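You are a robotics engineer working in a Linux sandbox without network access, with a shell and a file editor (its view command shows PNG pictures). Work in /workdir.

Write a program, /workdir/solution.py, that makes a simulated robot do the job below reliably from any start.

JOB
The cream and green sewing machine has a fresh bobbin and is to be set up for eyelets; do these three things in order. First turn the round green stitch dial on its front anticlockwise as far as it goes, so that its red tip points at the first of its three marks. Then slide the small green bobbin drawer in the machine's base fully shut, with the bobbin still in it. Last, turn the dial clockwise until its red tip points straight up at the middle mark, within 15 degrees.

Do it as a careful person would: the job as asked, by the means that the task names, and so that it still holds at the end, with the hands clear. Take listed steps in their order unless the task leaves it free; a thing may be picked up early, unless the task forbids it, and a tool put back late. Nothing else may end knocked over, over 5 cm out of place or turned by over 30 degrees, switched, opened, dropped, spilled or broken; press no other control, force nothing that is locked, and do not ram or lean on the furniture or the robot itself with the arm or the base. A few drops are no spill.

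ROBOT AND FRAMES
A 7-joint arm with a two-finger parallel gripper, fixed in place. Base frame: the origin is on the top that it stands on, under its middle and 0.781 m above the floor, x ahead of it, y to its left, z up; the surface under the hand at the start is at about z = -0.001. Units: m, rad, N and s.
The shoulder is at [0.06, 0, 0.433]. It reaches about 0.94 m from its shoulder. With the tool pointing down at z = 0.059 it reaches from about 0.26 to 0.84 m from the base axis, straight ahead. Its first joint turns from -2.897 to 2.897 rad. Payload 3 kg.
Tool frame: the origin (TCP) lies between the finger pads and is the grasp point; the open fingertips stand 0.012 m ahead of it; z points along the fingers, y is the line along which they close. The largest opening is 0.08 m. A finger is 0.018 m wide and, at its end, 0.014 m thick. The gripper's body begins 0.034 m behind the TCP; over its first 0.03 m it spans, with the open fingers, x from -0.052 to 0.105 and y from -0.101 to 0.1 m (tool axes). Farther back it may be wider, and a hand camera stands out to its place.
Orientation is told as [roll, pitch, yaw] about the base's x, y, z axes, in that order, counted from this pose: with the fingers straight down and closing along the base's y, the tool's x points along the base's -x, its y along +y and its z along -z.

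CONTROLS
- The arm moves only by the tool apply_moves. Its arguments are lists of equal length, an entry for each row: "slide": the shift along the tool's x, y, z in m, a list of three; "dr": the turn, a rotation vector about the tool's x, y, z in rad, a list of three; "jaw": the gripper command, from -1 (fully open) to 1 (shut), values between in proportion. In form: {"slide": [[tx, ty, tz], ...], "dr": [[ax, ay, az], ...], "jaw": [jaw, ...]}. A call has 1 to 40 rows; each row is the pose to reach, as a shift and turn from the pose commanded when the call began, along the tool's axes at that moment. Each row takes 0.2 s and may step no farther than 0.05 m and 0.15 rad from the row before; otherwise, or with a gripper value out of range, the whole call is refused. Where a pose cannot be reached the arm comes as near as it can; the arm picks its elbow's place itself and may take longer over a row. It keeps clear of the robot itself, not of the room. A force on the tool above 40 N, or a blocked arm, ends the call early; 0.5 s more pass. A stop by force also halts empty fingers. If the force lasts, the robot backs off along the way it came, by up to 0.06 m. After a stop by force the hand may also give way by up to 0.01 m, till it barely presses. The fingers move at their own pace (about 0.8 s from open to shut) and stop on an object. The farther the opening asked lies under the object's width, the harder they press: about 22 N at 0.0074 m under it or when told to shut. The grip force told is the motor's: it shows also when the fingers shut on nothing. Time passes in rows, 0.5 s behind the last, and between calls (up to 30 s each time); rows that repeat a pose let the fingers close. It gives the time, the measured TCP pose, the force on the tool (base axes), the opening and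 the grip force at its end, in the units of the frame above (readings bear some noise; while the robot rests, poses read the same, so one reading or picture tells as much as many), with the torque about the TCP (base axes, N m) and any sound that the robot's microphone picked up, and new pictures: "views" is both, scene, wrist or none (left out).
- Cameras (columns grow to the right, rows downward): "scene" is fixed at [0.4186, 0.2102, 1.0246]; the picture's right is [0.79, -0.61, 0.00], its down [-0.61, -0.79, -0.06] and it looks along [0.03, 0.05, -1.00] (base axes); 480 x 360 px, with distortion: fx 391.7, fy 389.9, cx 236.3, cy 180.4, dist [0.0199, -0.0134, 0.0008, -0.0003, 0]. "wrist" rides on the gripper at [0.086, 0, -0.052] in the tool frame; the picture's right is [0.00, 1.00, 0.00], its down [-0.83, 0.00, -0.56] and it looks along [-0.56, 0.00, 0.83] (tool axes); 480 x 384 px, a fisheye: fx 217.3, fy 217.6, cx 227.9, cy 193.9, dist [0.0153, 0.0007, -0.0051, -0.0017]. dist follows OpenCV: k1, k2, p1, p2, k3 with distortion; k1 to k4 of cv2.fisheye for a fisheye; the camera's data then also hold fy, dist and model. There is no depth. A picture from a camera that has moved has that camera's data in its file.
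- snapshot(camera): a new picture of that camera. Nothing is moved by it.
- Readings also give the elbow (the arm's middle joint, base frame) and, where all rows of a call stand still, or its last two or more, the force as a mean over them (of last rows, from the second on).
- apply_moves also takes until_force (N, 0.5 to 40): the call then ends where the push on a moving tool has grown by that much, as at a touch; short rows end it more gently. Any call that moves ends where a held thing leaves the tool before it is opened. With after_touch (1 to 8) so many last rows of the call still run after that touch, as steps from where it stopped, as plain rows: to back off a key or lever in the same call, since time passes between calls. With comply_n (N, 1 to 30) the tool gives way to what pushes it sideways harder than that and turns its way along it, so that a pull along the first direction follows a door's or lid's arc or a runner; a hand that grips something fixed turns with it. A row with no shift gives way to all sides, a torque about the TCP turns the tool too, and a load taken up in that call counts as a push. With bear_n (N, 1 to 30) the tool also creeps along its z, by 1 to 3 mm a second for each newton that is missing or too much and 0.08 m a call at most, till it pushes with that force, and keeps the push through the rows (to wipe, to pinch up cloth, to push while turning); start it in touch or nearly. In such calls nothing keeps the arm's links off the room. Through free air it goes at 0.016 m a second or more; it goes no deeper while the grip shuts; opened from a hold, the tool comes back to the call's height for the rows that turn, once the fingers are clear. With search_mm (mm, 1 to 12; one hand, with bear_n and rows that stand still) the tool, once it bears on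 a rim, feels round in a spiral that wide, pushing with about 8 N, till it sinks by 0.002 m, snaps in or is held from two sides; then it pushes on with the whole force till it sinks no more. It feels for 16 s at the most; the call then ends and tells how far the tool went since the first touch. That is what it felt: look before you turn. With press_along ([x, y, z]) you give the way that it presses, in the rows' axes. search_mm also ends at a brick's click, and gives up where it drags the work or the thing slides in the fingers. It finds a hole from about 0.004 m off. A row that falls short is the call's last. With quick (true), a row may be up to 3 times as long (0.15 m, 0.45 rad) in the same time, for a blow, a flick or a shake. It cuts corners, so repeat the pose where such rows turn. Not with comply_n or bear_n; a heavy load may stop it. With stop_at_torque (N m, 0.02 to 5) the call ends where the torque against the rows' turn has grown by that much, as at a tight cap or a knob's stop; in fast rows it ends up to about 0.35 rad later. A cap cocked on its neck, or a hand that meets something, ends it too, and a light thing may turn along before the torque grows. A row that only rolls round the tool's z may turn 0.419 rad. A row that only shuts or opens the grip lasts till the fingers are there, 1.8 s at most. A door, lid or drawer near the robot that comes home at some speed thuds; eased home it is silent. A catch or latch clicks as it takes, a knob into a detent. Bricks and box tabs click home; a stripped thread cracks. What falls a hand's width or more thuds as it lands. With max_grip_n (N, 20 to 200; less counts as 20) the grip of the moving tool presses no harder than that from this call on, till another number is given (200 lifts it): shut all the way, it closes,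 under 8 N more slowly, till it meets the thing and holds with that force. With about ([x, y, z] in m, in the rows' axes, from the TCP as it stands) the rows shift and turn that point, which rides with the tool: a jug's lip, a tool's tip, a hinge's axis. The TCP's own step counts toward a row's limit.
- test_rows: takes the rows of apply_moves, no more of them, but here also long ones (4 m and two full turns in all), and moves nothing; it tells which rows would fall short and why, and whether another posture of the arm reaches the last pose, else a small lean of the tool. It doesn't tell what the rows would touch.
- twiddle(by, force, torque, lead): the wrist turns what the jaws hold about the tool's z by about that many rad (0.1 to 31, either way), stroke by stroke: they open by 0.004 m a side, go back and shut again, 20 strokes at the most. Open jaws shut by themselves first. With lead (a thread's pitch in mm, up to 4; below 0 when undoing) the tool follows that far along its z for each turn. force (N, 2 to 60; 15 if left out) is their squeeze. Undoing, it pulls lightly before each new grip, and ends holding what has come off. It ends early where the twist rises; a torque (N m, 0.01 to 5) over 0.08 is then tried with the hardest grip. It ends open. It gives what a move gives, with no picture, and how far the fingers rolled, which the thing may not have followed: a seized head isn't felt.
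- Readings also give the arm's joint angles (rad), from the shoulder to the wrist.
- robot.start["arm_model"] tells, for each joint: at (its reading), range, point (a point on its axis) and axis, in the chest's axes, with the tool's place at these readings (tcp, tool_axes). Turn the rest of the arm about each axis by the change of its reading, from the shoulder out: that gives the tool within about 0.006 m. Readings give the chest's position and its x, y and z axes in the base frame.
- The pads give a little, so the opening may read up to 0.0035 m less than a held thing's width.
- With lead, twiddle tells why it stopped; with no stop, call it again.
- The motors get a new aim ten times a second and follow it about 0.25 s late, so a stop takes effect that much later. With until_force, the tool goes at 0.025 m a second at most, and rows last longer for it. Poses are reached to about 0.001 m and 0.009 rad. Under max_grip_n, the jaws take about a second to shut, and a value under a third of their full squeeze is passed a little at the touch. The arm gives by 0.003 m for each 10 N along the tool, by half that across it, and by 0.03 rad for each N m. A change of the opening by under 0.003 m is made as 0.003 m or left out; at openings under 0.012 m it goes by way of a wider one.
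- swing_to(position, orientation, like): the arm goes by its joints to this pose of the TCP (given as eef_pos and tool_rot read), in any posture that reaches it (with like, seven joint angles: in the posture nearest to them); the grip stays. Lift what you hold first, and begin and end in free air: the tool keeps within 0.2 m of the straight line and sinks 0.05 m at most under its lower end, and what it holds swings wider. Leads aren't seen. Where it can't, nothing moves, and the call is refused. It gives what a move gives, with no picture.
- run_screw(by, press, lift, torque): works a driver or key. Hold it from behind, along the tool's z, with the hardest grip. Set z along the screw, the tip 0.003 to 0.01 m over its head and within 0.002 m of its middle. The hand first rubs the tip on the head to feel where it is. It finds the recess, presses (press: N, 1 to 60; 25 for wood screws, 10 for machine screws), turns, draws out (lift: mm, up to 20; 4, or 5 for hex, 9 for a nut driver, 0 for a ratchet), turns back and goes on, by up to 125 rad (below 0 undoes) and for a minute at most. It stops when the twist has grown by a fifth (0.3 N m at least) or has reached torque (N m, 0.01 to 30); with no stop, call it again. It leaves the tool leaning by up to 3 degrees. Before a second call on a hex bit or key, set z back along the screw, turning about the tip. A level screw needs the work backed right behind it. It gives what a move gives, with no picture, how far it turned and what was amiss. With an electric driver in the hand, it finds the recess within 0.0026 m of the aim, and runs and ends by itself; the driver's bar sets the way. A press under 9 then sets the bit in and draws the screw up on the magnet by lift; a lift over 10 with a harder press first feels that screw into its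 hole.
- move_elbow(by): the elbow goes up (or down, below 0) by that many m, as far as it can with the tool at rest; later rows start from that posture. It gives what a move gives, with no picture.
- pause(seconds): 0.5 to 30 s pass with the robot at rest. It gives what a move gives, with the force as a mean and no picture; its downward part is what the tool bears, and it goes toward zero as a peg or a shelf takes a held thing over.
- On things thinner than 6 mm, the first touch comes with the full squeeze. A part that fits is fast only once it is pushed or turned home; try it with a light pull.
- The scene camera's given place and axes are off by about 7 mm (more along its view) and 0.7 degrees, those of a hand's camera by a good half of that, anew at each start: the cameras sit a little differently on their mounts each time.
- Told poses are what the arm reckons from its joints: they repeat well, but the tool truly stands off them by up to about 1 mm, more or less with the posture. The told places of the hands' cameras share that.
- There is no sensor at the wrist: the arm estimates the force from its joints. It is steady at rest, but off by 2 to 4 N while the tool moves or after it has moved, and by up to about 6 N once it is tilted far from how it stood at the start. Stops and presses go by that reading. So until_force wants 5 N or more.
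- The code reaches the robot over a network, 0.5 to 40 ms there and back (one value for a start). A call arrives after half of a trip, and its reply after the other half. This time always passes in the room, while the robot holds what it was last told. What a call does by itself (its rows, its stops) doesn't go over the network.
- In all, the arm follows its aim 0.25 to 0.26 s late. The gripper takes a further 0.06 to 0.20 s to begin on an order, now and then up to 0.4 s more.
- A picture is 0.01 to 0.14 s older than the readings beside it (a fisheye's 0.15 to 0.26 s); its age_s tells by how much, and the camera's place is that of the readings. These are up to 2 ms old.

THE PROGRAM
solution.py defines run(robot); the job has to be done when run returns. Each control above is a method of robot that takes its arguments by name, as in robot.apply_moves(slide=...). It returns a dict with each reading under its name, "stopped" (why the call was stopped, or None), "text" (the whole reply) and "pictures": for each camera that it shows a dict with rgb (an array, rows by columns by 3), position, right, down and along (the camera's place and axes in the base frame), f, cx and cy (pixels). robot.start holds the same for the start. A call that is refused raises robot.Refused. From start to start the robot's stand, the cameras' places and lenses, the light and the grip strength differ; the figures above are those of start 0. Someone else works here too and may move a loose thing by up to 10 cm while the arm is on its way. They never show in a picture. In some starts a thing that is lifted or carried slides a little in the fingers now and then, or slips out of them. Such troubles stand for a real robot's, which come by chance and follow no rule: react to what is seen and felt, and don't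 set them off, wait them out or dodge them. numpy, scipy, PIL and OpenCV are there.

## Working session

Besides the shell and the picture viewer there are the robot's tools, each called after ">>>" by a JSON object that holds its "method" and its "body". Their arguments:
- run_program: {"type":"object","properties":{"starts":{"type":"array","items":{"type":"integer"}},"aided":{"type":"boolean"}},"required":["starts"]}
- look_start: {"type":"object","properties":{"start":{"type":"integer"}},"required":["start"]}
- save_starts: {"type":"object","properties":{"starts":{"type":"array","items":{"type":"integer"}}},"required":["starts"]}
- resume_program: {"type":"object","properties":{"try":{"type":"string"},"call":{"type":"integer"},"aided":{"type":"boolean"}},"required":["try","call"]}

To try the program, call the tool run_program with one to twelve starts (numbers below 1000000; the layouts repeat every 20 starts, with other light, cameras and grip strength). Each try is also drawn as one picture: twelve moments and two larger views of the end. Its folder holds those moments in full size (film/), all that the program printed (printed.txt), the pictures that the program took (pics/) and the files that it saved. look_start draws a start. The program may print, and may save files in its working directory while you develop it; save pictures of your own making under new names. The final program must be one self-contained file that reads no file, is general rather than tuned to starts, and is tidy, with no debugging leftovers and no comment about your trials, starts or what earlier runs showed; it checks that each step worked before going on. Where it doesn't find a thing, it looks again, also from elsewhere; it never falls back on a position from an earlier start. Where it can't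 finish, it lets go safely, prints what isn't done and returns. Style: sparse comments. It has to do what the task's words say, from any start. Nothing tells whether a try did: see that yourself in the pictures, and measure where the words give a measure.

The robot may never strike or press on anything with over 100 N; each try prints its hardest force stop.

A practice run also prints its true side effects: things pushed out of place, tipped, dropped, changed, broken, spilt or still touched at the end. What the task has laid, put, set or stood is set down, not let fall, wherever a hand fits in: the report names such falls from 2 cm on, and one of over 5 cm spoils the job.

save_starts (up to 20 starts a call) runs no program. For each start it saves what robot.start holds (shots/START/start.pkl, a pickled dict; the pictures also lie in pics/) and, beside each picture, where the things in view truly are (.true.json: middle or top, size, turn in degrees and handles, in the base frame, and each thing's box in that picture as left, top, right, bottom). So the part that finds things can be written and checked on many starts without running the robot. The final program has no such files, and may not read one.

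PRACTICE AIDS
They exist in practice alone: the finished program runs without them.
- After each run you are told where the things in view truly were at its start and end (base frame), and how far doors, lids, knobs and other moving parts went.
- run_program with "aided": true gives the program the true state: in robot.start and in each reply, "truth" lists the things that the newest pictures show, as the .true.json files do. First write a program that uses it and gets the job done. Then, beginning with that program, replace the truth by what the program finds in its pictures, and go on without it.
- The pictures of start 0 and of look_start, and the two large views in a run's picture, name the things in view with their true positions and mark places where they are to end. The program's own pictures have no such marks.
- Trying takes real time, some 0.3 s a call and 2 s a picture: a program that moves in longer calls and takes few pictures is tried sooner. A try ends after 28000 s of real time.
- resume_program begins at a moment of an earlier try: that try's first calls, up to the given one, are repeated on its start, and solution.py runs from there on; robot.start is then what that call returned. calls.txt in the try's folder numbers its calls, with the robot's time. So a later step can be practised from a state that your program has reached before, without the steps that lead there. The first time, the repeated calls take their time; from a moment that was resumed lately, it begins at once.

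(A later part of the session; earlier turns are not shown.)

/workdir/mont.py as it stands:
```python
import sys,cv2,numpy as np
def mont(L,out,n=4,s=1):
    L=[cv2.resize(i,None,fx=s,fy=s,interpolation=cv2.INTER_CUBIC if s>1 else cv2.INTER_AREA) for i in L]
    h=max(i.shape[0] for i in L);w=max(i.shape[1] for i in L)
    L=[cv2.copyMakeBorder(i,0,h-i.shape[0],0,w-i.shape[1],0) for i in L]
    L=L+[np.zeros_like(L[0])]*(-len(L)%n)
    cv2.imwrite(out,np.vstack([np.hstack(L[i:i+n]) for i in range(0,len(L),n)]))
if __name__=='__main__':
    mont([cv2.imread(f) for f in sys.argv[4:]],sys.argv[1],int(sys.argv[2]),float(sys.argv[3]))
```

>>> {"method": "run_program", "body": {"starts": [1000,2001,3002,4003,5004,6005,7006,8007,9008,10009]}}

```text
start 1000: the program ran to its end; ended at 81 s after 44 calls; force stops 0; side effects: none; picture: runs/014_start1000/film.png
truly, at the start (base frame, m): sewing machine stitch dial middle [0.533, 0.156, 0.199], turned to 160.0 degrees (shut 0.0, open 160.0); bobbin case drawer middle [0.675, 0.386, 0.033], slid to 0.0581 (shut 0.0, open 0.06); thread spool middle [0.619, 0.142, 0.312], turned -121.0 degrees; hand wheel middle [0.525, 0.058, 0.239], turned to -0.0 degrees (shut 0.0, open 360.0)
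truly, at the end (base frame, m): sewing machine stitch dial middle [0.533, 0.156, 0.199], turned to 80.1 degrees (shut 0.0, open 160.0); bobbin case drawer middle [0.714, 0.343, 0.033], slid to 0.0 (shut 0.0, open 0.06); sewing machine start key middle [0.678, 0.264, 0.227], slid to -0.0 (shut 0.0, open 0.002); empty bobbin middle [0.476, 0.219, 0.005], turned 42.0 degrees; empty bobbin middle [0.446, 0.2, 0.005], turned 42.0 degrees; empty bobbin middle [0.416, 0.181, 0.005], turned 42.0 degrees; sewing machine middle [0.68, 0.203, 0.15], turned -138.0 degrees; thread spool middle [0.619, 0.142, 0.312], turned -121.0 degrees; needle bar middle [0.768, 0.282, 0.141], slid to -0.0 (shut 0.0, open 0.024); hand wheel middle [0.525, 0.058, 0.239], turned to 0.0 degrees (shut 0.0, open 360.0); bobbin winder start key middle [0.368, 0.091, 0.041], slid to -0.0 (shut 0.0, open 0.002); presser foot lifter middle [0.806, 0.296, 0.149], slid to 0.0 (shut 0.0, open 0.014); leather tab middle [0.761, 0.478, 0.001], turned 40.0 degrees; bobbin winder middle [0.374, 0.063, 0.025], turned -138.0 degrees; leather tab middle [0.794, 0.447, 0.001], turned 37.0 degrees; winder spindle middle [0.349, 0.024, 0.042], turned to 0.0 degrees (shut 0.0, open 360.0)
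truly, parts that move: sewing machine stitch dial turns from 0 (shut) to 160 (open) degrees: 160 at the start, -0 to 160 on the way, 80.1 at the end; bobbin case drawer slides from 0 (shut) to 60 (open) mm: 58.1 at the start, -0 to 58.1 on the way, 0 at the end; hand wheel turns from 0 (shut) to 360 (open) degrees: -0 at the start, -0 to -0 on the way, 0 at the end; sewing machine start key slides from 0 (shut) to 2 (open) mm: -0 at the start, -0 to -0 on the way, -0 at the end; bobbin winder start key slides from 0 (shut) to 2 (open) mm: -0 at the start, -0 to -0 on the way, -0 at the end; presser foot lifter slides from 0 (shut) to 14 (open) mm: 0.2 at the start, 0 to 0.2 on the way, 0 at the end; winder spindle turns from 0 (shut) to 360 (open) degrees: 0 at the start, 0 to 0 on the way, 0 at the end; needle bar slides from 0 (shut) to 24 (open) mm: 0.2 at the start, 0 to 0.2 on the way, -0 at the end
Done: the drawer is shut and the dial points at the middle mark.

start 2001: the program ran to its end; ended at 82 s after 44 calls; force stops 0; side effects: none; picture: runs/014_start2001/film.png
truly, at the start (base frame, m): sewing machine stitch dial middle [0.211, 0.572, 0.197], turned to 160.0 degrees (shut 0.0, open 160.0); bobbin case drawer middle [0.116, 0.825, 0.031], slid to 0.0556 (shut 0.0, open 0.06); hand wheel middle [0.285, 0.508, 0.237], turned to -0.0 degrees (shut 0.0, open 360.0); thread spool middle [0.275, 0.633, 0.31], turned -68.0 degrees; winder spindle middle [0.206, 0.346, 0.04], turned to 0.0 degrees (shut 0.0, open 360.0); thread spool middle [0.342, 0.367, 0.02], turned 20.0 degrees; sewing machine power switch middle [0.25, 0.507, 0.033], turned to -0.0 degrees (shut 0.0, open 50.0); sewing machine middle [0.262, 0.718,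 0.148], turned -85.0 degrees; thread spool middle [0.333, 0.324, 0.02], turned -59.0 degrees; bobbin winder start key middle [0.164, 0.402, 0.039], slid to -0.0 (shut 0.0, open 0.002); sewing machine start key middle [0.212, 0.753, 0.225], slid to -0.0 (shut 0.0, open 0.002); thread spool middle [0.579, 0.719, 0.378], turned 141.0 degrees; thread spool middle [0.325, 0.281, 0.02], turned 132.0 degrees; bobbin winder middle [0.19, 0.39, 0.023], turned -85.0 degrees; pincushion middle [0.452, 0.493, 0.023], turned 95.0 degrees; bobbin winder plug middle [0.633, 0.388, 0.127], turned -85.0 degrees
truly, at the end (base frame, m): sewing machine stitch dial middle [0.211, 0.572, 0.197], turned to 80.1 degrees (shut 0.0, open 160.0); bobbin case drawer middle [0.171, 0.83, 0.031], slid to 0.0 (shut 0.0, open 0.06); sewing machine start key middle [0.212, 0.753, 0.225], slid to -0.0 (shut 0.0, open 0.002); empty bobbin middle [0.127, 0.565, 0.003], turned 95.0 degrees; empty bobbin middle [0.124, 0.53, 0.003], turned 95.0 degrees; empty bobbin middle [0.121, 0.494, 0.003], turned 95.0 degrees; sewing machine middle [0.262, 0.718, 0.148], turned -85.0 degrees; thread spool middle [0.275, 0.633, 0.31], turned -68.0 degrees; needle bar middle [0.252, 0.837, 0.139], slid to -0.0 (shut 0.0, open 0.024); hand wheel middle [0.285, 0.508, 0.237], turned to 0.0 degrees (shut 0.0, open 360.0); sewing machine power switch middle [0.25, 0.507, 0.033], turned to -0.0 degrees (shut 0.0, open 50.0); bobbin winder start key middle [0.164, 0.402, 0.039], slid to -0.0 (shut 0.0, open 0.002); presser foot lifter middle [0.264, 0.875, 0.147], slid to 0.0 (shut 0.0, open 0.014); leather tab middle [0.092, 0.949, -0.001], turned 93.0 degrees; bobbin winder middle [0.19, 0.39, 0.023], turned -85.0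 degrees; leather tab middle [0.137, 0.956, -0.001], turned 90.0 degrees
truly, parts that move: sewing machine stitch dial turns from 0 (shut) to 160 (open) degrees: 160 at the start, -0 to 160 on the way, 80.1 at the end; bobbin case drawer slides from 0 (shut) to 60 (open) mm: 55.6 at the start, -0 to 55.6 on the way, 0 at the end; hand wheel turns from 0 (shut) to 360 (open) degrees: -0 at the start, -0 to -0 on the way, 0 at the end; winder spindle turns from 0 (shut) to 360 (open) degrees: 0 at the start, 0 to 0 on the way, 0 at the end; sewing machine power switch turns from 0 (shut) to 50 (open) degrees: -0 at the start, -0 to -0 on the way, -0 at the end; bobbin winder start key slides from 0 (shut) to 2 (open) mm: -0 at the start, -0 to -0 on the way, -0 at the end; sewing machine start key slides from 0 (shut) to 2 (open) mm: -0 at the start, -0 to -0 on the way, -0 at the end; needle bar slides from 0 (shut) to 24 (open) mm: 0.2 at the start, 0 to 0.2 on the way, -0 at the end
Done: the drawer is shut and the dial points at the middle mark.

start 3002: the program ran to its end; ended at 82 s after 44 calls; force stops 0; side effects: none; picture: runs/014_start3002/film.png
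truly, at the start (base frame, m): sewing machine stitch dial middle [0.567, 0.294, 0.197], turned to 160.0 degrees (shut 0.0, open 160.0); bobbin case drawer middle [0.683, 0.538, 0.031], slid to 0.0569 (shut 0.0, open 0.06); thread spool middle [0.686, -0.143, 0.378], turned 125.0 degrees; thread spool middle [0.626, -0.211, 0.378], turned -143.0 degrees; thread spool middle [0.716, -0.11, 0.378], turned 132.0 degrees; thread spool middle [0.598, -0.244, 0.378], turned 91.0 degrees; thread spool middle [0.748, -0.074, 0.378], turned -44.0 degrees; thread spool middle [0.566, -0.276, 0.378], turned 129.0 degrees; thread spool middle [0.777, -0.04, 0.378], turned 145.0 degrees; hand wheel middle [0.57, 0.196, 0.237], turned to -0.0 degrees (shut 0.0, open 360.0); thread spool middle [0.805, -0.006, 0.378], turned 26.0 degrees; thread spool middle [0.654, 0.29, 0.31], turned -114.0 degrees; magnifier lamp plug middle [0.65, -0.221, 0.127], turned -132.0 degrees; bobbin winder plug middle [0.723, -0.139, 0.127], turned -132.0 degrees; magnifier lamp middle [0.438, -0.217, 0.138], turned -42.0 degrees; magnifier lamp button middle [0.456, -0.129, 0.039], slid to -0.0 (shut 0.0, open 0.002)
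truly, at the end (base frame, m): sewing machine stitch dial middle [0.567, 0.294, 0.197], turned to 79.7 degrees (shut 0.0, open 160.0); bobbin case drawer middle [0.726, 0.5, 0.031], slid to 0.0 (shut 0.0, open 0.06); sewing machine start key middle [0.698, 0.418, 0.225], slid to -0.0 (shut 0.0, open 0.002); empty bobbin middle [0.503, 0.35, 0.003], turned 48.0 degrees; empty bobbin middle [0.475, 0.328, 0.003], turned 48.0 degrees; empty bobbin middle [0.448, 0.306, 0.003], turned 48.0 degrees; sewing machine middle [0.707, 0.358, 0.148], turned -132.0 degrees; thread spool middle [0.654, 0.29, 0.31], turned -114.0 degrees; needle bar middle [0.786, 0.447, 0.139], slid to -0.0 (shut 0.0, open 0.024); hand wheel middle [0.57, 0.196, 0.237], turned to 0.0 degrees (shut 0.0, open 360.0); sewing machine power switch middle [0.546, 0.221, 0.033], turned to -0.0 degrees (shut 0.0, open 50.0); bobbin winder start key middle [0.41, 0.211, 0.039], slid to -0.0 (shut 0.0, open 0.002); presser foot lifter middle [0.822, 0.464, 0.147], slid to 0.0 (shut 0.0, open 0.014); leather tab middle [0.757, 0.64, -0.001], turned 47.0 degrees; bobbin winder middle [0.42, 0.184, 0.023], turned -132.0 degrees; leather tab middle [0.793, 0.613, -0.001], turned 43.0 degrees
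truly, parts that move: sewing machine stitch dial turns from 0 (shut) to 160 (open) degrees: 160 at the start, -0 to 160 on the way, 79.7 at the end; bobbin case drawer slides from 0 (shut) to 60 (open) mm: 56.9 at the start, -0 to 56.9 on the way, 0 at the end; hand wheel turns from 0 (shut) to 360 (open) degrees: -0 at the start, -0 to -0 on the way, 0 at the end; magnifier lamp button slides from 0 (shut) to 2 (open) mm: -0 at the start, -0 to -0 on the way, -0 at the end; sewing machine start key slides from 0 (shut) to 2 (open) mm: -0 at the start, -0 to -0 on the way, -0 at the end; bobbin winder start key slides from 0 (shut) to 2 (open) mm: -0 at the start, -0 to -0 on the way, -0 at the end; sewing machine power switch turns from 0 (shut) to 50 (open) degrees: -0 at the start, -0 to -0 on the way, -0 at the end; winder spindle turns from 0 (shut) to 360 (open) degrees: 0 at the start, 0 to 0 on the way, 0 at the end
Done: the drawer is shut and the dial points at the middle mark.

start 4003: the program ran to its end; ended at 81 s after 44 calls; force stops 0; side effects: none; picture: runs/014_start4003/film.png
truly, at the start (base frame, m): sewing machine stitch dial middle [0.572, 0.2, 0.195], turned to 160.0 degrees (shut 0.0, open 160.0); bobbin case drawer middle [0.715, 0.43, 0.03], slid to 0.06 (shut 0.0, open 0.06); hand wheel middle [0.563, 0.102, 0.235], turned to -0.0 degrees (shut 0.0, open 360.0); thread spool middle [0.658, 0.185, 0.308], turned -121.0 degrees; thread spool middle [0.74, -0.158, 0.376], turned 138.0 degrees; thread spool middle [0.671, -0.22, 0.376], turned 125.0 degrees; thread spool middle [0.771, -0.127, 0.376], turned 19.0 degrees; thread spool middle [0.637, -0.249, 0.376], turned 118.0 degrees; thread spool middle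 [0.602, -0.279, 0.376], turned 84.0 degrees; thread spool middle [0.569, -0.309, 0.376], turned -150.0 degrees; winder spindle middle [0.386, 0.07, 0.039], turned to 0.0 degrees (shut 0.0, open 360.0); bobbin winder start key middle [0.406, 0.136, 0.037], slid to -0.0 (shut 0.0, open 0.002); sewing machine start key middle [0.718, 0.306, 0.223], slid to -0.0 (shut 0.0, open 0.002); sewing machine power switch middle [0.542, 0.13, 0.031], turned to -0.0 degrees (shut 0.0, open 50.0); sewing machine middle [0.719, 0.246, 0.146], turned -139.0 degrees; thread spool middle [0.484, -0.027, 0.018], turned -34.0 degrees
truly, at the end (base frame, m): sewing machine stitch dial middle [0.572, 0.2, 0.195], turned to 79.9 degrees (shut 0.0, open 160.0); bobbin case drawer middle [0.755, 0.385, 0.03], slid to 0.0 (shut 0.0, open 0.06); sewing machine start key middle [0.718, 0.306, 0.223], slid to -0.0 (shut 0.0, open 0.002); empty bobbin middle [0.516, 0.263, 0.001], turned 41.0 degrees; empty bobbin middle [0.485, 0.245, 0.001], turned 41.0 degrees; empty bobbin middle [0.455, 0.226, 0.001], turned 41.0 degrees; sewing machine middle [0.719, 0.246, 0.146], turned -139.0 degrees; thread spool middle [0.658, 0.185, 0.308], turned -121.0 degrees; needle bar middle [0.809, 0.324, 0.138], slid to -0.0 (shut 0.0, open 0.024); hand wheel middle [0.563, 0.102, 0.235], turned to -0.0 degrees (shut 0.0, open 360.0); sewing machine power switch middle [0.542, 0.13, 0.031], turned to -0.0 degrees (shut 0.0, open 50.0); bobbin winder start key middle [0.406, 0.136, 0.037], slid to -0.0 (shut 0.0, open 0.002); presser foot lifter middle [0.846, 0.337, 0.146], slid to 0.0 (shut 0.0, open 0.014); leather tab middle [0.803, 0.519, -0.003], turned 40.0 degrees; bobbin winder middle [0.412, 0.108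, 0.021], turned -139.0 degrees; leather tab middle [0.836, 0.488, -0.003], turned 36.0 degrees
truly, parts that move: sewing machine stitch dial turns from 0 (shut) to 160 (open) degrees: 160 at the start, -0 to 160 on the way, 79.9 at the end; bobbin case drawer slides from 0 (shut) to 60 (open) mm: 60 at the start, -0 to 60 on the way, 0 at the end; hand wheel turns from 0 (shut) to 360 (open) degrees: -0 at the start, -0 to -0 on the way, -0 at the end; winder spindle turns from 0 (shut) to 360 (open) degrees: 0 at the start, 0 to 0 on the way, 0 at the end; bobbin winder start key slides from 0 (shut) to 2 (open) mm: -0 at the start, -0 to -0 on the way, -0 at the end; sewing machine start key slides from 0 (shut) to 2 (open) mm: -0 at the start, -0 to -0 on the way, -0 at the end; sewing machine power switch turns from 0 (shut) to 50 (open) degrees: -0 at the start, -0 to -0 on the way, -0 at the end; needle bar slides from 0 (shut) to 24 (open) mm: 0.2 at the start, 0 to 0.2 on the way, -0 at the end
Done: the drawer is shut and the dial points at the middle mark.

start 5004: the program ran to its end; ended at 85 s after 44 calls; force stops 0; side effects: none; picture: runs/014_start5004/film.png
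truly, at the start (base frame, m): sewing machine stitch dial middle [0.567, 0.208, 0.194], turned to 160.0 degrees (shut 0.0, open 160.0); bobbin case drawer middle [0.704, 0.442, 0.028], slid to 0.06 (shut 0.0, open 0.06); hand wheel middle [0.561, 0.11, 0.234], turned to -0.0 degrees (shut 0.0, open 360.0); thread spool middle [0.654, 0.196, 0.307], turned -119.0 degrees; sewing machine start key middle [0.71, 0.319, 0.222], slid to -0.0 (shut 0.0, open 0.002); sewing machine middle [0.713, 0.258, 0.145], turned -137.0 degrees; sewing machine power switch middle [0.539, 0.137, 0.03], turned to -0.0 degrees (shut 0.0, open 50.0); bobbin winder start key middle [0.403, 0.14, 0.036], slid to -0.0 (shut 0.0, open 0.002); winder spindle middle [0.385, 0.073, 0.037], turned to 0.0 degrees (shut 0.0, open 360.0); bobbin winder middle [0.41, 0.112, 0.02], turned -137.0 degrees; empty bobbin middle [0.45, 0.231, 0.0], turned 43.0 degrees; empty bobbin middle [0.48, 0.251, 0.0], turned 43.0 degrees; empty bobbin middle [0.509, 0.27, 0.0], turned 43.0 degrees; thread spool middle [0.485, -0.021, 0.017], turned -32.0 degrees; thread spool middle [0.446, -0.041, 0.017], turned -111.0 degrees; thread spool middle [0.407, -0.061, 0.017], turned 80.0 degrees
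truly, at the end (base frame, m): sewing machine stitch dial middle [0.567, 0.208, 0.194], turned to 80.3 degrees (shut 0.0, open 160.0); bobbin case drawer middle [0.745, 0.398, 0.028], slid to 0.0 (shut 0.0, open 0.06); sewing machine start key middle [0.71, 0.318, 0.222], slid to -0.0 (shut 0.0, open 0.002); empty bobbin middle [0.509, 0.27, 0.0], turned 43.0 degrees; empty bobbin middle [0.48, 0.251, 0.0], turned 43.0 degrees; empty bobbin middle [0.45, 0.231, 0.0], turned 43.0 degrees; sewing machine middle [0.713, 0.258, 0.145], turned -137.0 degrees; thread spool middle [0.654, 0.195, 0.307], turned -120.0 degrees; needle bar middle [0.8, 0.339, 0.136], slid to -0.0 (shut 0.0, open 0.024); hand wheel middle [0.561, 0.11, 0.234], turned to 0.0 degrees (shut 0.0, open 360.0); sewing machine power switch middle [0.539, 0.137, 0.03], turned to -0.0 degrees (shut 0.0, open 50.0); bobbin winder start key middle [0.403, 0.14, 0.036], slid to -0.0 (shut 0.0, open 0.002); presser foot lifter middle [0.838, 0.352, 0.144], slid to -0.0 (shut 0.0, open 0.014); leather tab middle [0.79, 0.534, -0.004], turned 41.0 degrees; bobbin winder middle [0.41, 0.112, 0.02], turned -137.0 degrees; leather tab middle [0.823, 0.503, -0.004], turned 38.0 degrees
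truly, parts that move: sewing machine stitch dial turns from 0 (shut) to 160 (open) degrees: 160 at the start, -0 to 160 on the way, 80.3 at the end; bobbin case drawer slides from 0 (shut) to 60 (open) mm: 60 at the start, -0 to 60 on the way, 0 at the end; hand wheel turns from 0 (shut) to 360 (open) degrees: -0 at the start, -0 to -0 on the way, 0 at the end; sewing machine start key slides from 0 (shut) to 2 (open) mm: -0 at the start, -0 to -0 on the way, -0 at the end; sewing machine power switch turns from 0 (shut) to 50 (open) degrees: -0 at the start, -0 to -0 on the way, -0 at the end; bobbin winder start key slides from 0 (shut) to 2 (open) mm: -0 at the start, -0 to -0 on the way, -0 at the end; winder spindle turns from 0 (shut) to 360 (open) degrees: 0 at the start, 0 to 0 on the way, 0 at the end; presser foot lifter slides from 0 (shut) to 14 (open) mm: 0.2 at the start, 0 to 0.2 on the way, -0 at the end
Done: the drawer is shut and the dial points at the middle mark.

start 6005: the program ran to its end; ended at 82 s after 44 calls; force stops 0; side effects: none; picture: runs/014_start6005/film.png
truly, at the start (base frame, m): sewing machine stitch dial middle [0.556, 0.259, 0.197], turned to 160.0 degrees (shut 0.0, open 160.0); bobbin case drawer middle [0.674, 0.503, 0.031], slid to 0.058 (shut 0.0, open 0.06); hand wheel middle [0.558, 0.161, 0.237], turned to -0.0 degrees (shut 0.0, open 360.0); thread spool middle [0.643, 0.254, 0.31], turned -115.0 degrees; bobbin winder start key middle [0.398, 0.177, 0.039], slid to -0.0 (shut 0.0, open 0.002); winder spindle middle [0.386, 0.109, 0.04], turned to 0.0 degrees (shut 0.0, open 360.0); bobbin winder middle [0.407, 0.15, 0.023], turned -132.0 degrees; empty bobbin middle [0.437, 0.272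, 0.003], turned 48.0 degrees; empty bobbin middle [0.465, 0.294, 0.003], turned 48.0 degrees; sewing machine power switch middle [0.534, 0.186, 0.033], turned to -0.0 degrees (shut 0.0, open 50.0); sewing machine start key middle [0.689, 0.381, 0.225], slid to -0.0 (shut 0.0, open 0.002); empty bobbin middle [0.493, 0.316, 0.003], turned 48.0 degrees; label maker power key middle [0.252, 0.041, 0.039], slid to -0.0 (shut 0.0, open 0.002); sewing machine middle [0.697, 0.321, 0.148], turned -132.0 degrees; label maker word key middle [0.229, 0.015, 0.039], slid to -0.0 (shut 0.0, open 0.002); thread spool middle [0.494, 0.024, 0.02], turned -27.0 degrees
truly, at the end (base frame, m): sewing machine stitch dial middle [0.556, 0.259, 0.197], turned to 80.3 degrees (shut 0.0, open 160.0); bobbin case drawer middle [0.717, 0.464, 0.031], slid to 0.0 (shut 0.0, open 0.06); sewing machine start key middle [0.689, 0.381, 0.225], slid to -0.0 (shut 0.0, open 0.002); empty bobbin middle [0.493, 0.316, 0.003], turned 48.0 degrees; empty bobbin middle [0.465, 0.294, 0.003], turned 48.0 degrees; empty bobbin middle [0.437, 0.272, 0.003], turned 48.0 degrees; sewing machine middle [0.697, 0.321, 0.148], turned -132.0 degrees; thread spool middle [0.643, 0.254, 0.31], turned -115.0 degrees; needle bar middle [0.777, 0.409, 0.14], slid to -0.0 (shut 0.0, open 0.024); hand wheel middle [0.558, 0.161, 0.237], turned to 0.0 degrees (shut 0.0, open 360.0); sewing machine power switch middle [0.534, 0.186, 0.033], turned to -0.0 degrees (shut 0.0, open 50.0); bobbin winder start key middle [0.398, 0.177, 0.039], slid to -0.0 (shut 0.0, open 0.002); presser foot lifter middle [0.813, 0.426, 0.147], slid to 0.0 (shut 0.0, open 0.014); leather tab middle [0.75, 0.603, -0.001], turned 46.0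 degrees; bobbin winder middle [0.407, 0.15, 0.023], turned -132.0 degrees; leather tab middle [0.786, 0.575, -0.001], turned 43.0 degrees
truly, parts that move: sewing machine stitch dial turns from 0 (shut) to 160 (open) degrees: 160 at the start, -0 to 160 on the way, 80.3 at the end; bobbin case drawer slides from 0 (shut) to 60 (open) mm: 58 at the start, -0 to 58 on the way, 0 at the end; hand wheel turns from 0 (shut) to 360 (open) degrees: -0 at the start, -0 to -0 on the way, 0 at the end; bobbin winder start key slides from 0 (shut) to 2 (open) mm: -0 at the start, -0 to -0 on the way, -0 at the end; winder spindle turns from 0 (shut) to 360 (open) degrees: 0 at the start, 0 to 0 on the way, 0 at the end; sewing machine power switch turns from 0 (shut) to 50 (open) degrees: -0 at the start, -0 to -0 on the way, -0 at the end; sewing machine start key slides from 0 (shut) to 2 (open) mm: -0 at the start, -0 to -0 on the way, -0 at the end; label maker power key slides from 0 (shut) to 2 (open) mm: -0 at the start, -0 to -0 on the way, -0 at the end
Done: the drawer is shut and the dial points at the middle mark.

start 7006: the program ran to its end; ended at 80 s after 44 calls; force stops 0; side effects: none; picture: runs/014_start7006/film.png
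truly, at the start (base frame, m): sewing machine stitch dial middle [0.519, -0.261, 0.197], turned to 160.0 degrees (shut 0.0, open 160.0); bobbin case drawer middle [0.784, -0.204, 0.031], slid to 0.06 (shut 0.0, open 0.06); hand wheel middle [0.443, -0.323, 0.237], turned to -0.0 degrees (shut 0.0, open 360.0); thread spool middle [0.568, -0.333, 0.31], turned -167.0 degrees; bobbin winder start key middle [0.358, -0.186, 0.038], slid to -0.0 (shut 0.0, open 0.002); sewing machine start key middle [0.697, -0.291, 0.225], slid to -0.0 (shut 0.0, open 0.002); winder spindle middle [0.296, -0.218, 0.04], turned to 0.0 degrees (shut 0.0, open 360.0); bobbin winder middle [0.342, -0.21, 0.023], turned 175.0 degrees; sewing machine power switch middle [0.448, -0.288, 0.033], turned to -0.0 degrees (shut 0.0, open 50.0); sewing machine middle [0.654, -0.335, 0.147], turned 175.0 degrees; empty bobbin middle [0.457, -0.159, 0.003], turned -5.0 degrees; empty bobbin middle [0.491, -0.167, 0.003], turned -5.0 degrees; label maker power key middle [0.16, -0.153, 0.038], slid to -0.0 (shut 0.0, open 0.002); empty bobbin middle [0.526, -0.176, 0.003], turned -5.0 degrees
truly, at the end (base frame, m): sewing machine stitch dial middle [0.519, -0.261, 0.197], turned to 79.9 degrees (shut 0.0, open 160.0); bobbin case drawer middle [0.779, -0.264, 0.031], slid to 0.0 (shut 0.0, open 0.06); sewing machine start key middle [0.697, -0.291, 0.225], slid to -0.0 (shut 0.0, open 0.002); empty bobbin middle [0.526, -0.176, 0.003], turned -5.0 degrees; empty bobbin middle [0.491, -0.167, 0.003], turned -5.0 degrees; empty bobbin middle [0.457, -0.159, 0.003], turned -5.0 degrees; sewing machine middle [0.654, -0.335, 0.147], turned 175.0 degrees; thread spool middle [0.568, -0.333, 0.31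], turned -167.0 degrees; needle bar middle [0.773, -0.344, 0.139], slid to -0.0 (shut 0.0, open 0.024); hand wheel middle [0.443, -0.323, 0.237], turned to 0.0 degrees (shut 0.0, open 360.0); sewing machine power switch middle [0.448, -0.288, 0.033], turned to -0.0 degrees (shut 0.0, open 50.0); bobbin winder start key middle [0.358, -0.186, 0.038], slid to -0.0 (shut 0.0, open 0.002); presser foot lifter middle [0.808, -0.363, 0.147], slid to 0.0 (shut 0.0, open 0.014); leather tab middle [0.909, -0.205, -0.001], turned -6.0 degrees; bobbin winder middle [0.342, -0.21, 0.023], turned 175.0 degrees; leather tab middle [0.91, -0.25, -0.001], turned -10.0 degrees
truly, parts that move: sewing machine stitch dial turns from 0 (shut) to 160 (open) degrees: 160 at the start, -0 to 160 on the way, 79.9 at the end; bobbin case drawer slides from 0 (shut) to 60 (open) mm: 60 at the start, -0 to 60 on the way, 0 at the end; hand wheel turns from 0 (shut) to 360 (open) degrees: -0 at the start, -0 to -0 on the way, 0 at the end; bobbin winder start key slides from 0 (shut) to 2 (open) mm: -0 at the start, -0 to -0 on the way, -0 at the end; sewing machine start key slides from 0 (shut) to 2 (open) mm: -0 at the start, -0 to -0 on the way, -0 at the end; winder spindle turns from 0 (shut) to 360 (open) degrees: 0 at the start, 0 to 0 on the way, 0 at the end; sewing machine power switch turns from 0 (shut) to 50 (open) degrees: -0 at the start, -0 to -0 on the way, -0 at the end; label maker power key slides from 0 (shut) to 2 (open) mm: -0 at the start, -0 to -0 on the way, -0 at the end
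Done: the drawer is shut and the dial points at the middle mark.

start 8007: the program ran to its end; ended at 82 s after 44 calls; force stops 0; side effects: none; picture: runs/014_start8007/film.png
truly, at the start (base frame, m): sewing machine stitch dial middle [0.536, 0.215, 0.195], turned to 160.0 degrees (shut 0.0, open 160.0); bobbin case drawer middle [0.646, 0.463, 0.029], slid to 0.06 (shut 0.0, open 0.06); thread spool middle [0.663, -0.22, 0.376], turned 126.0 degrees; thread spool middle [0.632, -0.255, 0.376], turned 92.0 degrees; thread spool middle [0.66, -0.219, 0.496], turned -59.0 degrees; thread spool middle [0.692, -0.187, 0.376], turned 133.0 degrees; thread spool middle [0.635, -0.253, 0.496], turned -11.0 degrees; thread spool middle [0.604, -0.289, 0.376], turned -142.0 degrees; thread spool middle [0.693, -0.187, 0.496], turned -43.0 degrees; thread spool middle [0.723, -0.15, 0.376], turned -43.0 degrees; thread spool middle [0.722, -0.153, 0.496], turned -73.0 degrees; hand wheel middle [0.541, 0.117, 0.235], turned to -0.0 degrees (shut 0.0, open 360.0); thread spool middle [0.576, -0.322, 0.376], turned 92.0 degrees; thread spool middle [0.752, -0.115, 0.376], turned 146.0 degrees; thread spool middle [0.751, -0.118, 0.496], turned 50.0 degrees; thread spool middle [0.545, -0.355, 0.376], turned 130.0 degrees
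truly, at the end (base frame, m): sewing machine stitch dial middle [0.536, 0.215, 0.195], turned to 80.4 degrees (shut 0.0, open 160.0); bobbin case drawer middle [0.691, 0.424, 0.029], slid to 0.0 (shut 0.0, open 0.06); sewing machine start key middle [0.665, 0.341, 0.223], slid to -0.0 (shut 0.0, open 0.002); empty bobbin middle [0.471, 0.27, 0.0], turned 49.0 degrees; empty bobbin middle [0.444, 0.248, 0.0], turned 49.0 degrees; empty bobbin middle [0.417, 0.225, 0.0], turned 49.0 degrees; sewing machine middle [0.675, 0.281, 0.145], turned -131.0 degrees; thread spool middle [0.623, 0.213, 0.308], turned -113.0 degrees; needle bar middle [0.753, 0.371, 0.137], slid to -0.0 (shut 0.0, open 0.024); hand wheel middle [0.541, 0.117, 0.235], turned to 0.0 degrees (shut 0.0, open 360.0); bobbin winder start key middle [0.381, 0.129, 0.036], slid to -0.0 (shut 0.0, open 0.002); presser foot lifter middle [0.788, 0.389, 0.145], slid to 0.0 (shut 0.0, open 0.014); leather tab middle [0.72, 0.564, -0.003], turned 48.0 degrees; bobbin winder middle [0.39, 0.102, 0.021], turned -131.0 degrees; leather tab middle [0.757, 0.538, -0.003], turned 44.0 degrees; winder spindle middle [0.37, 0.06, 0.038], turned to 0.0 degrees (shut 0.0, open 360.0)
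truly, parts that move: sewing machine stitch dial turns from 0 (shut) to 160 (open) degrees: 160 at the start, -0 to 160 on the way, 80.4 at the end; bobbin case drawer slides from 0 (shut) to 60 (open) mm: 60 at the start, -0 to 60 on the way, 0 at the end; hand wheel turns from 0 (shut) to 360 (open) degrees: -0 at the start, -0 to -0 on the way, 0 at the end; sewing machine power switch turns from 0 (shut) to 50 (open) degrees: -0 at the start, -0 to -0 on the way, -0 at the end; bobbin winder start key slides from 0 (shut) to 2 (open) mm: -0 at the start, -0 to -0 on the way, -0 at the end; presser foot lifter slides from 0 (shut) to 14 (open) mm: 0.2 at the start, 0 to 0.2 on the way, 0 at the end; winder spindle turns from 0 (shut) to 360 (open) degrees: 0 at the start, 0 to 0 on the way, 0 at the end; sewing machine start key slides from 0 (shut) to 2 (open) mm: -0 at the start, -0 to -0 on the way, -0 at the end
Done: the drawer is shut and the dial points at the middle mark.

start 9008: the program ran to its end; ended at 80 s after 44 calls; force stops 0; side effects: none; picture: runs/014_start9008/film.png
truly, at the start (base frame, m): sewing machine stitch dial middle [0.594, 0.239, 0.191], turned to 160.0 degrees (shut 0.0, open 160.0); bobbin case drawer middle [0.727, 0.474, 0.025], slid to 0.0578 (shut 0.0, open 0.06); hand wheel middle [0.591, 0.14, 0.231], turned to -0.0 degrees (shut 0.0, open 360.0); thread spool middle [0.681, 0.228, 0.304], turned -118.0 degrees; sewing machine start key middle [0.734, 0.353, 0.219], slid to -0.0 (shut 0.0, open 0.002); sewing machine middle [0.739, 0.292, 0.141], turned -136.0 degrees; sewing machine power switch middle [0.568, 0.167, 0.027], turned to -0.0 degrees (shut 0.0, open 50.0); bobbin winder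 start key middle [0.432, 0.167, 0.032], slid to -0.0 (shut 0.0, open 0.002); winder spindle middle [0.416, 0.099, 0.034], turned to 0.0 degrees (shut 0.0, open 360.0); bobbin winder middle [0.439, 0.139, 0.017], turned -136.0 degrees; thread spool middle [0.518, 0.008, 0.014], turned -31.0 degrees; thread spool middle [0.78, -0.11, 0.372], turned 141.0 degrees; thread spool middle [0.81, -0.078, 0.372], turned 22.0 degrees; empty bobbin middle [0.476, 0.259, -0.004], turned 44.0 degrees; thread spool middle [0.748, -0.142, 0.372], turned -48.0 degrees; empty bobbin middle [0.506, 0.279, -0.004], turned 44.0 degrees
truly, at the end (base frame, m): sewing machine stitch dial middle [0.594, 0.239, 0.191], turned to 80.2 degrees (shut 0.0, open 160.0); bobbin case drawer middle [0.768, 0.433, 0.025], slid to 0.0 (shut 0.0, open 0.06); sewing machine start key middle [0.734, 0.352, 0.219], slid to -0.0 (shut 0.0, open 0.002); empty bobbin middle [0.535, 0.299, -0.004], turned 44.0 degrees; empty bobbin middle [0.506, 0.279, -0.004], turned 44.0 degrees; empty bobbin middle [0.476, 0.259, -0.004], turned 44.0 degrees; sewing machine middle [0.739, 0.292, 0.141], turned -136.0 degrees; thread spool middle [0.681, 0.228, 0.304], turned -118.0 degrees; needle bar middle [0.824, 0.375, 0.133], slid to -0.0 (shut 0.0, open 0.024); hand wheel middle [0.591, 0.14, 0.231], turned to -0.0 degrees (shut 0.0, open 360.0); bobbin winder start key middle [0.432, 0.167, 0.032], slid to -0.0 (shut 0.0, open 0.002); presser foot lifter middle [0.861, 0.389, 0.141], slid to 0.0 (shut 0.0, open 0.014); leather tab middle [0.809, 0.57, -0.007], turned 43.0 degrees; bobbin winder middle [0.439, 0.139, 0.017], turned -136.0 degrees; leather tab middle [0.844, 0.54, -0.007], turned 39.0 degrees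; winder spindle middle [0.416, 0.099, 0.034], turned to 0.0 degrees (shut 0.0, open 360.0)
truly, parts that move: sewing machine stitch dial turns from 0 (shut) to 160 (open) degrees: 160 at the start, -0 to 160 on the way, 80.2 at the end; bobbin case drawer slides from 0 (shut) to 60 (open) mm: 57.8 at the start, -0 to 57.8 on the way, 0 at the end; hand wheel turns from 0 (shut) to 360 (open) degrees: -0 at the start, -0 to -0 on the way, -0 at the end; sewing machine start key slides from 0 (shut) to 2 (open) mm: -0 at the start, -0 to -0 on the way, -0 at the end; sewing machine power switch turns from 0 (shut) to 50 (open) degrees: -0 at the start, -0 to -0 on the way, -0 at the end; bobbin winder start key slides from 0 (shut) to 2 (open) mm: -0 at the start, -0 to -0 on the way, -0 at the end; winder spindle turns from 0 (shut) to 360 (open) degrees: 0 at the start, 0 to 0 on the way, 0 at the end; presser foot lifter slides from 0 (shut) to 14 (open) mm: 0.2 at the start, 0 to 0.2 on the way, 0 at the end
Done: the drawer is shut and the dial points at the middle mark.

start 10009: the program ran to its end; ended at 84 s after 44 calls; force stops 0; side effects: none; picture: runs/014_start10009/film.png
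truly, at the start (base frame, m): sewing machine stitch dial middle [0.607, 0.245, 0.199], turned to 160.0 degrees (shut 0.0, open 160.0); bobbin case drawer middle [0.734, 0.484, 0.033], slid to 0.0572 (shut 0.0, open 0.06)
truly, at the end (base frame, m): sewing machine stitch dial middle [0.607, 0.245, 0.199], turned to 80.0 degrees (shut 0.0, open 160.0); bobbin case drawer middle [0.775, 0.444, 0.033], slid to 0.0 (shut 0.0, open 0.06); sewing machine start key middle [0.744, 0.363, 0.227], slid to -0.0 (shut 0.0, open 0.002); empty bobbin middle [0.546, 0.304, 0.004], turned 46.0 degrees; empty bobbin middle [0.517, 0.283, 0.004], turned 46.0 degrees; empty bobbin middle [0.488, 0.262, 0.004], turned 46.0 degrees; sewing machine middle [0.75, 0.302, 0.149], turned -134.0 degrees; thread spool middle [0.694, 0.237, 0.312], turned -117.0 degrees; needle bar middle [0.833, 0.388, 0.141], slid to -0.0 (shut 0.0, open 0.024); hand wheel middle [0.606, 0.147, 0.239], turned to -0.0 degrees (shut 0.0, open 360.0); sewing machine power switch middle [0.583, 0.173, 0.035], turned to -0.0 degrees (shut 0.0, open 50.0); bobbin winder start key middle [0.447, 0.169, 0.04], slid to -0.0 (shut 0.0, open 0.002); presser foot lifter middle [0.869, 0.403, 0.149], slid to -0.0 (shut 0.0, open 0.014); leather tab middle [0.812, 0.582, 0.001], turned 44.0 degrees; bobbin winder middle [0.455, 0.141, 0.025], turned -134.0 degrees; leather tab middle [0.847, 0.553, 0.001], turned 41.0 degrees
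truly, parts that move: sewing machine stitch dial turns from 0 (shut) to 160 (open) degrees: 160 at the start, -0 to 160 on the way, 80 at the end; bobbin case drawer slides from 0 (shut) to 60 (open) mm: 57.2 at the start, -0 to 57.2 on the way, 0 at the end; hand wheel turns from 0 (shut) to 360 (open) degrees: -0 at the start, -0 to -0 on the way, -0 at the end; sewing machine start key slides from 0 (shut) to 2 (open) mm: -0 at the start, -0 to -0 on the way, -0 at the end; sewing machine power switch turns from 0 (shut) to 50 (open) degrees: -0 at the start, -0 to -0 on the way, -0 at the end; bobbin winder start key slides from 0 (shut) to 2 (open) mm: -0 at the start, -0 to -0 on the way, -0 at the end; presser foot lifter slides from 0 (shut) to 14 (open) mm: 0.2 at the start, 0 to 0.2 on the way, -0 at the end; needle bar slides from 0 (shut) to 24 (open) mm: 0.2 at the start, 0 to 0.2 on the way, -0 at the end
Done: the drawer is shut and the dial points at the middle mark.
```

```bash
cd /workdir && ls runs/014_start5004/pics | grep png | tr '\n' ' '; f=""; for s in 5004 8007; do p=($(ls runs/014_start$s/pics/*wrist*.png)); n=${#p[@]}; f="$f ${p[n-5]} ${p[n-4]} ${p[n-3]} ${p[n-1]}"; done; python mont.py m_end.png 4 0.85 $f
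```

```text
000_scene.png 000_wrist.png 001_scene.png 008_wrist.png 010_wrist.png 013_wrist.png 015_wrist.png 018_wrist.png 020_wrist.png 032_wrist.png 035_wrist.png 043_wrist.png 046_wrist.png 056_wrist.png 
```

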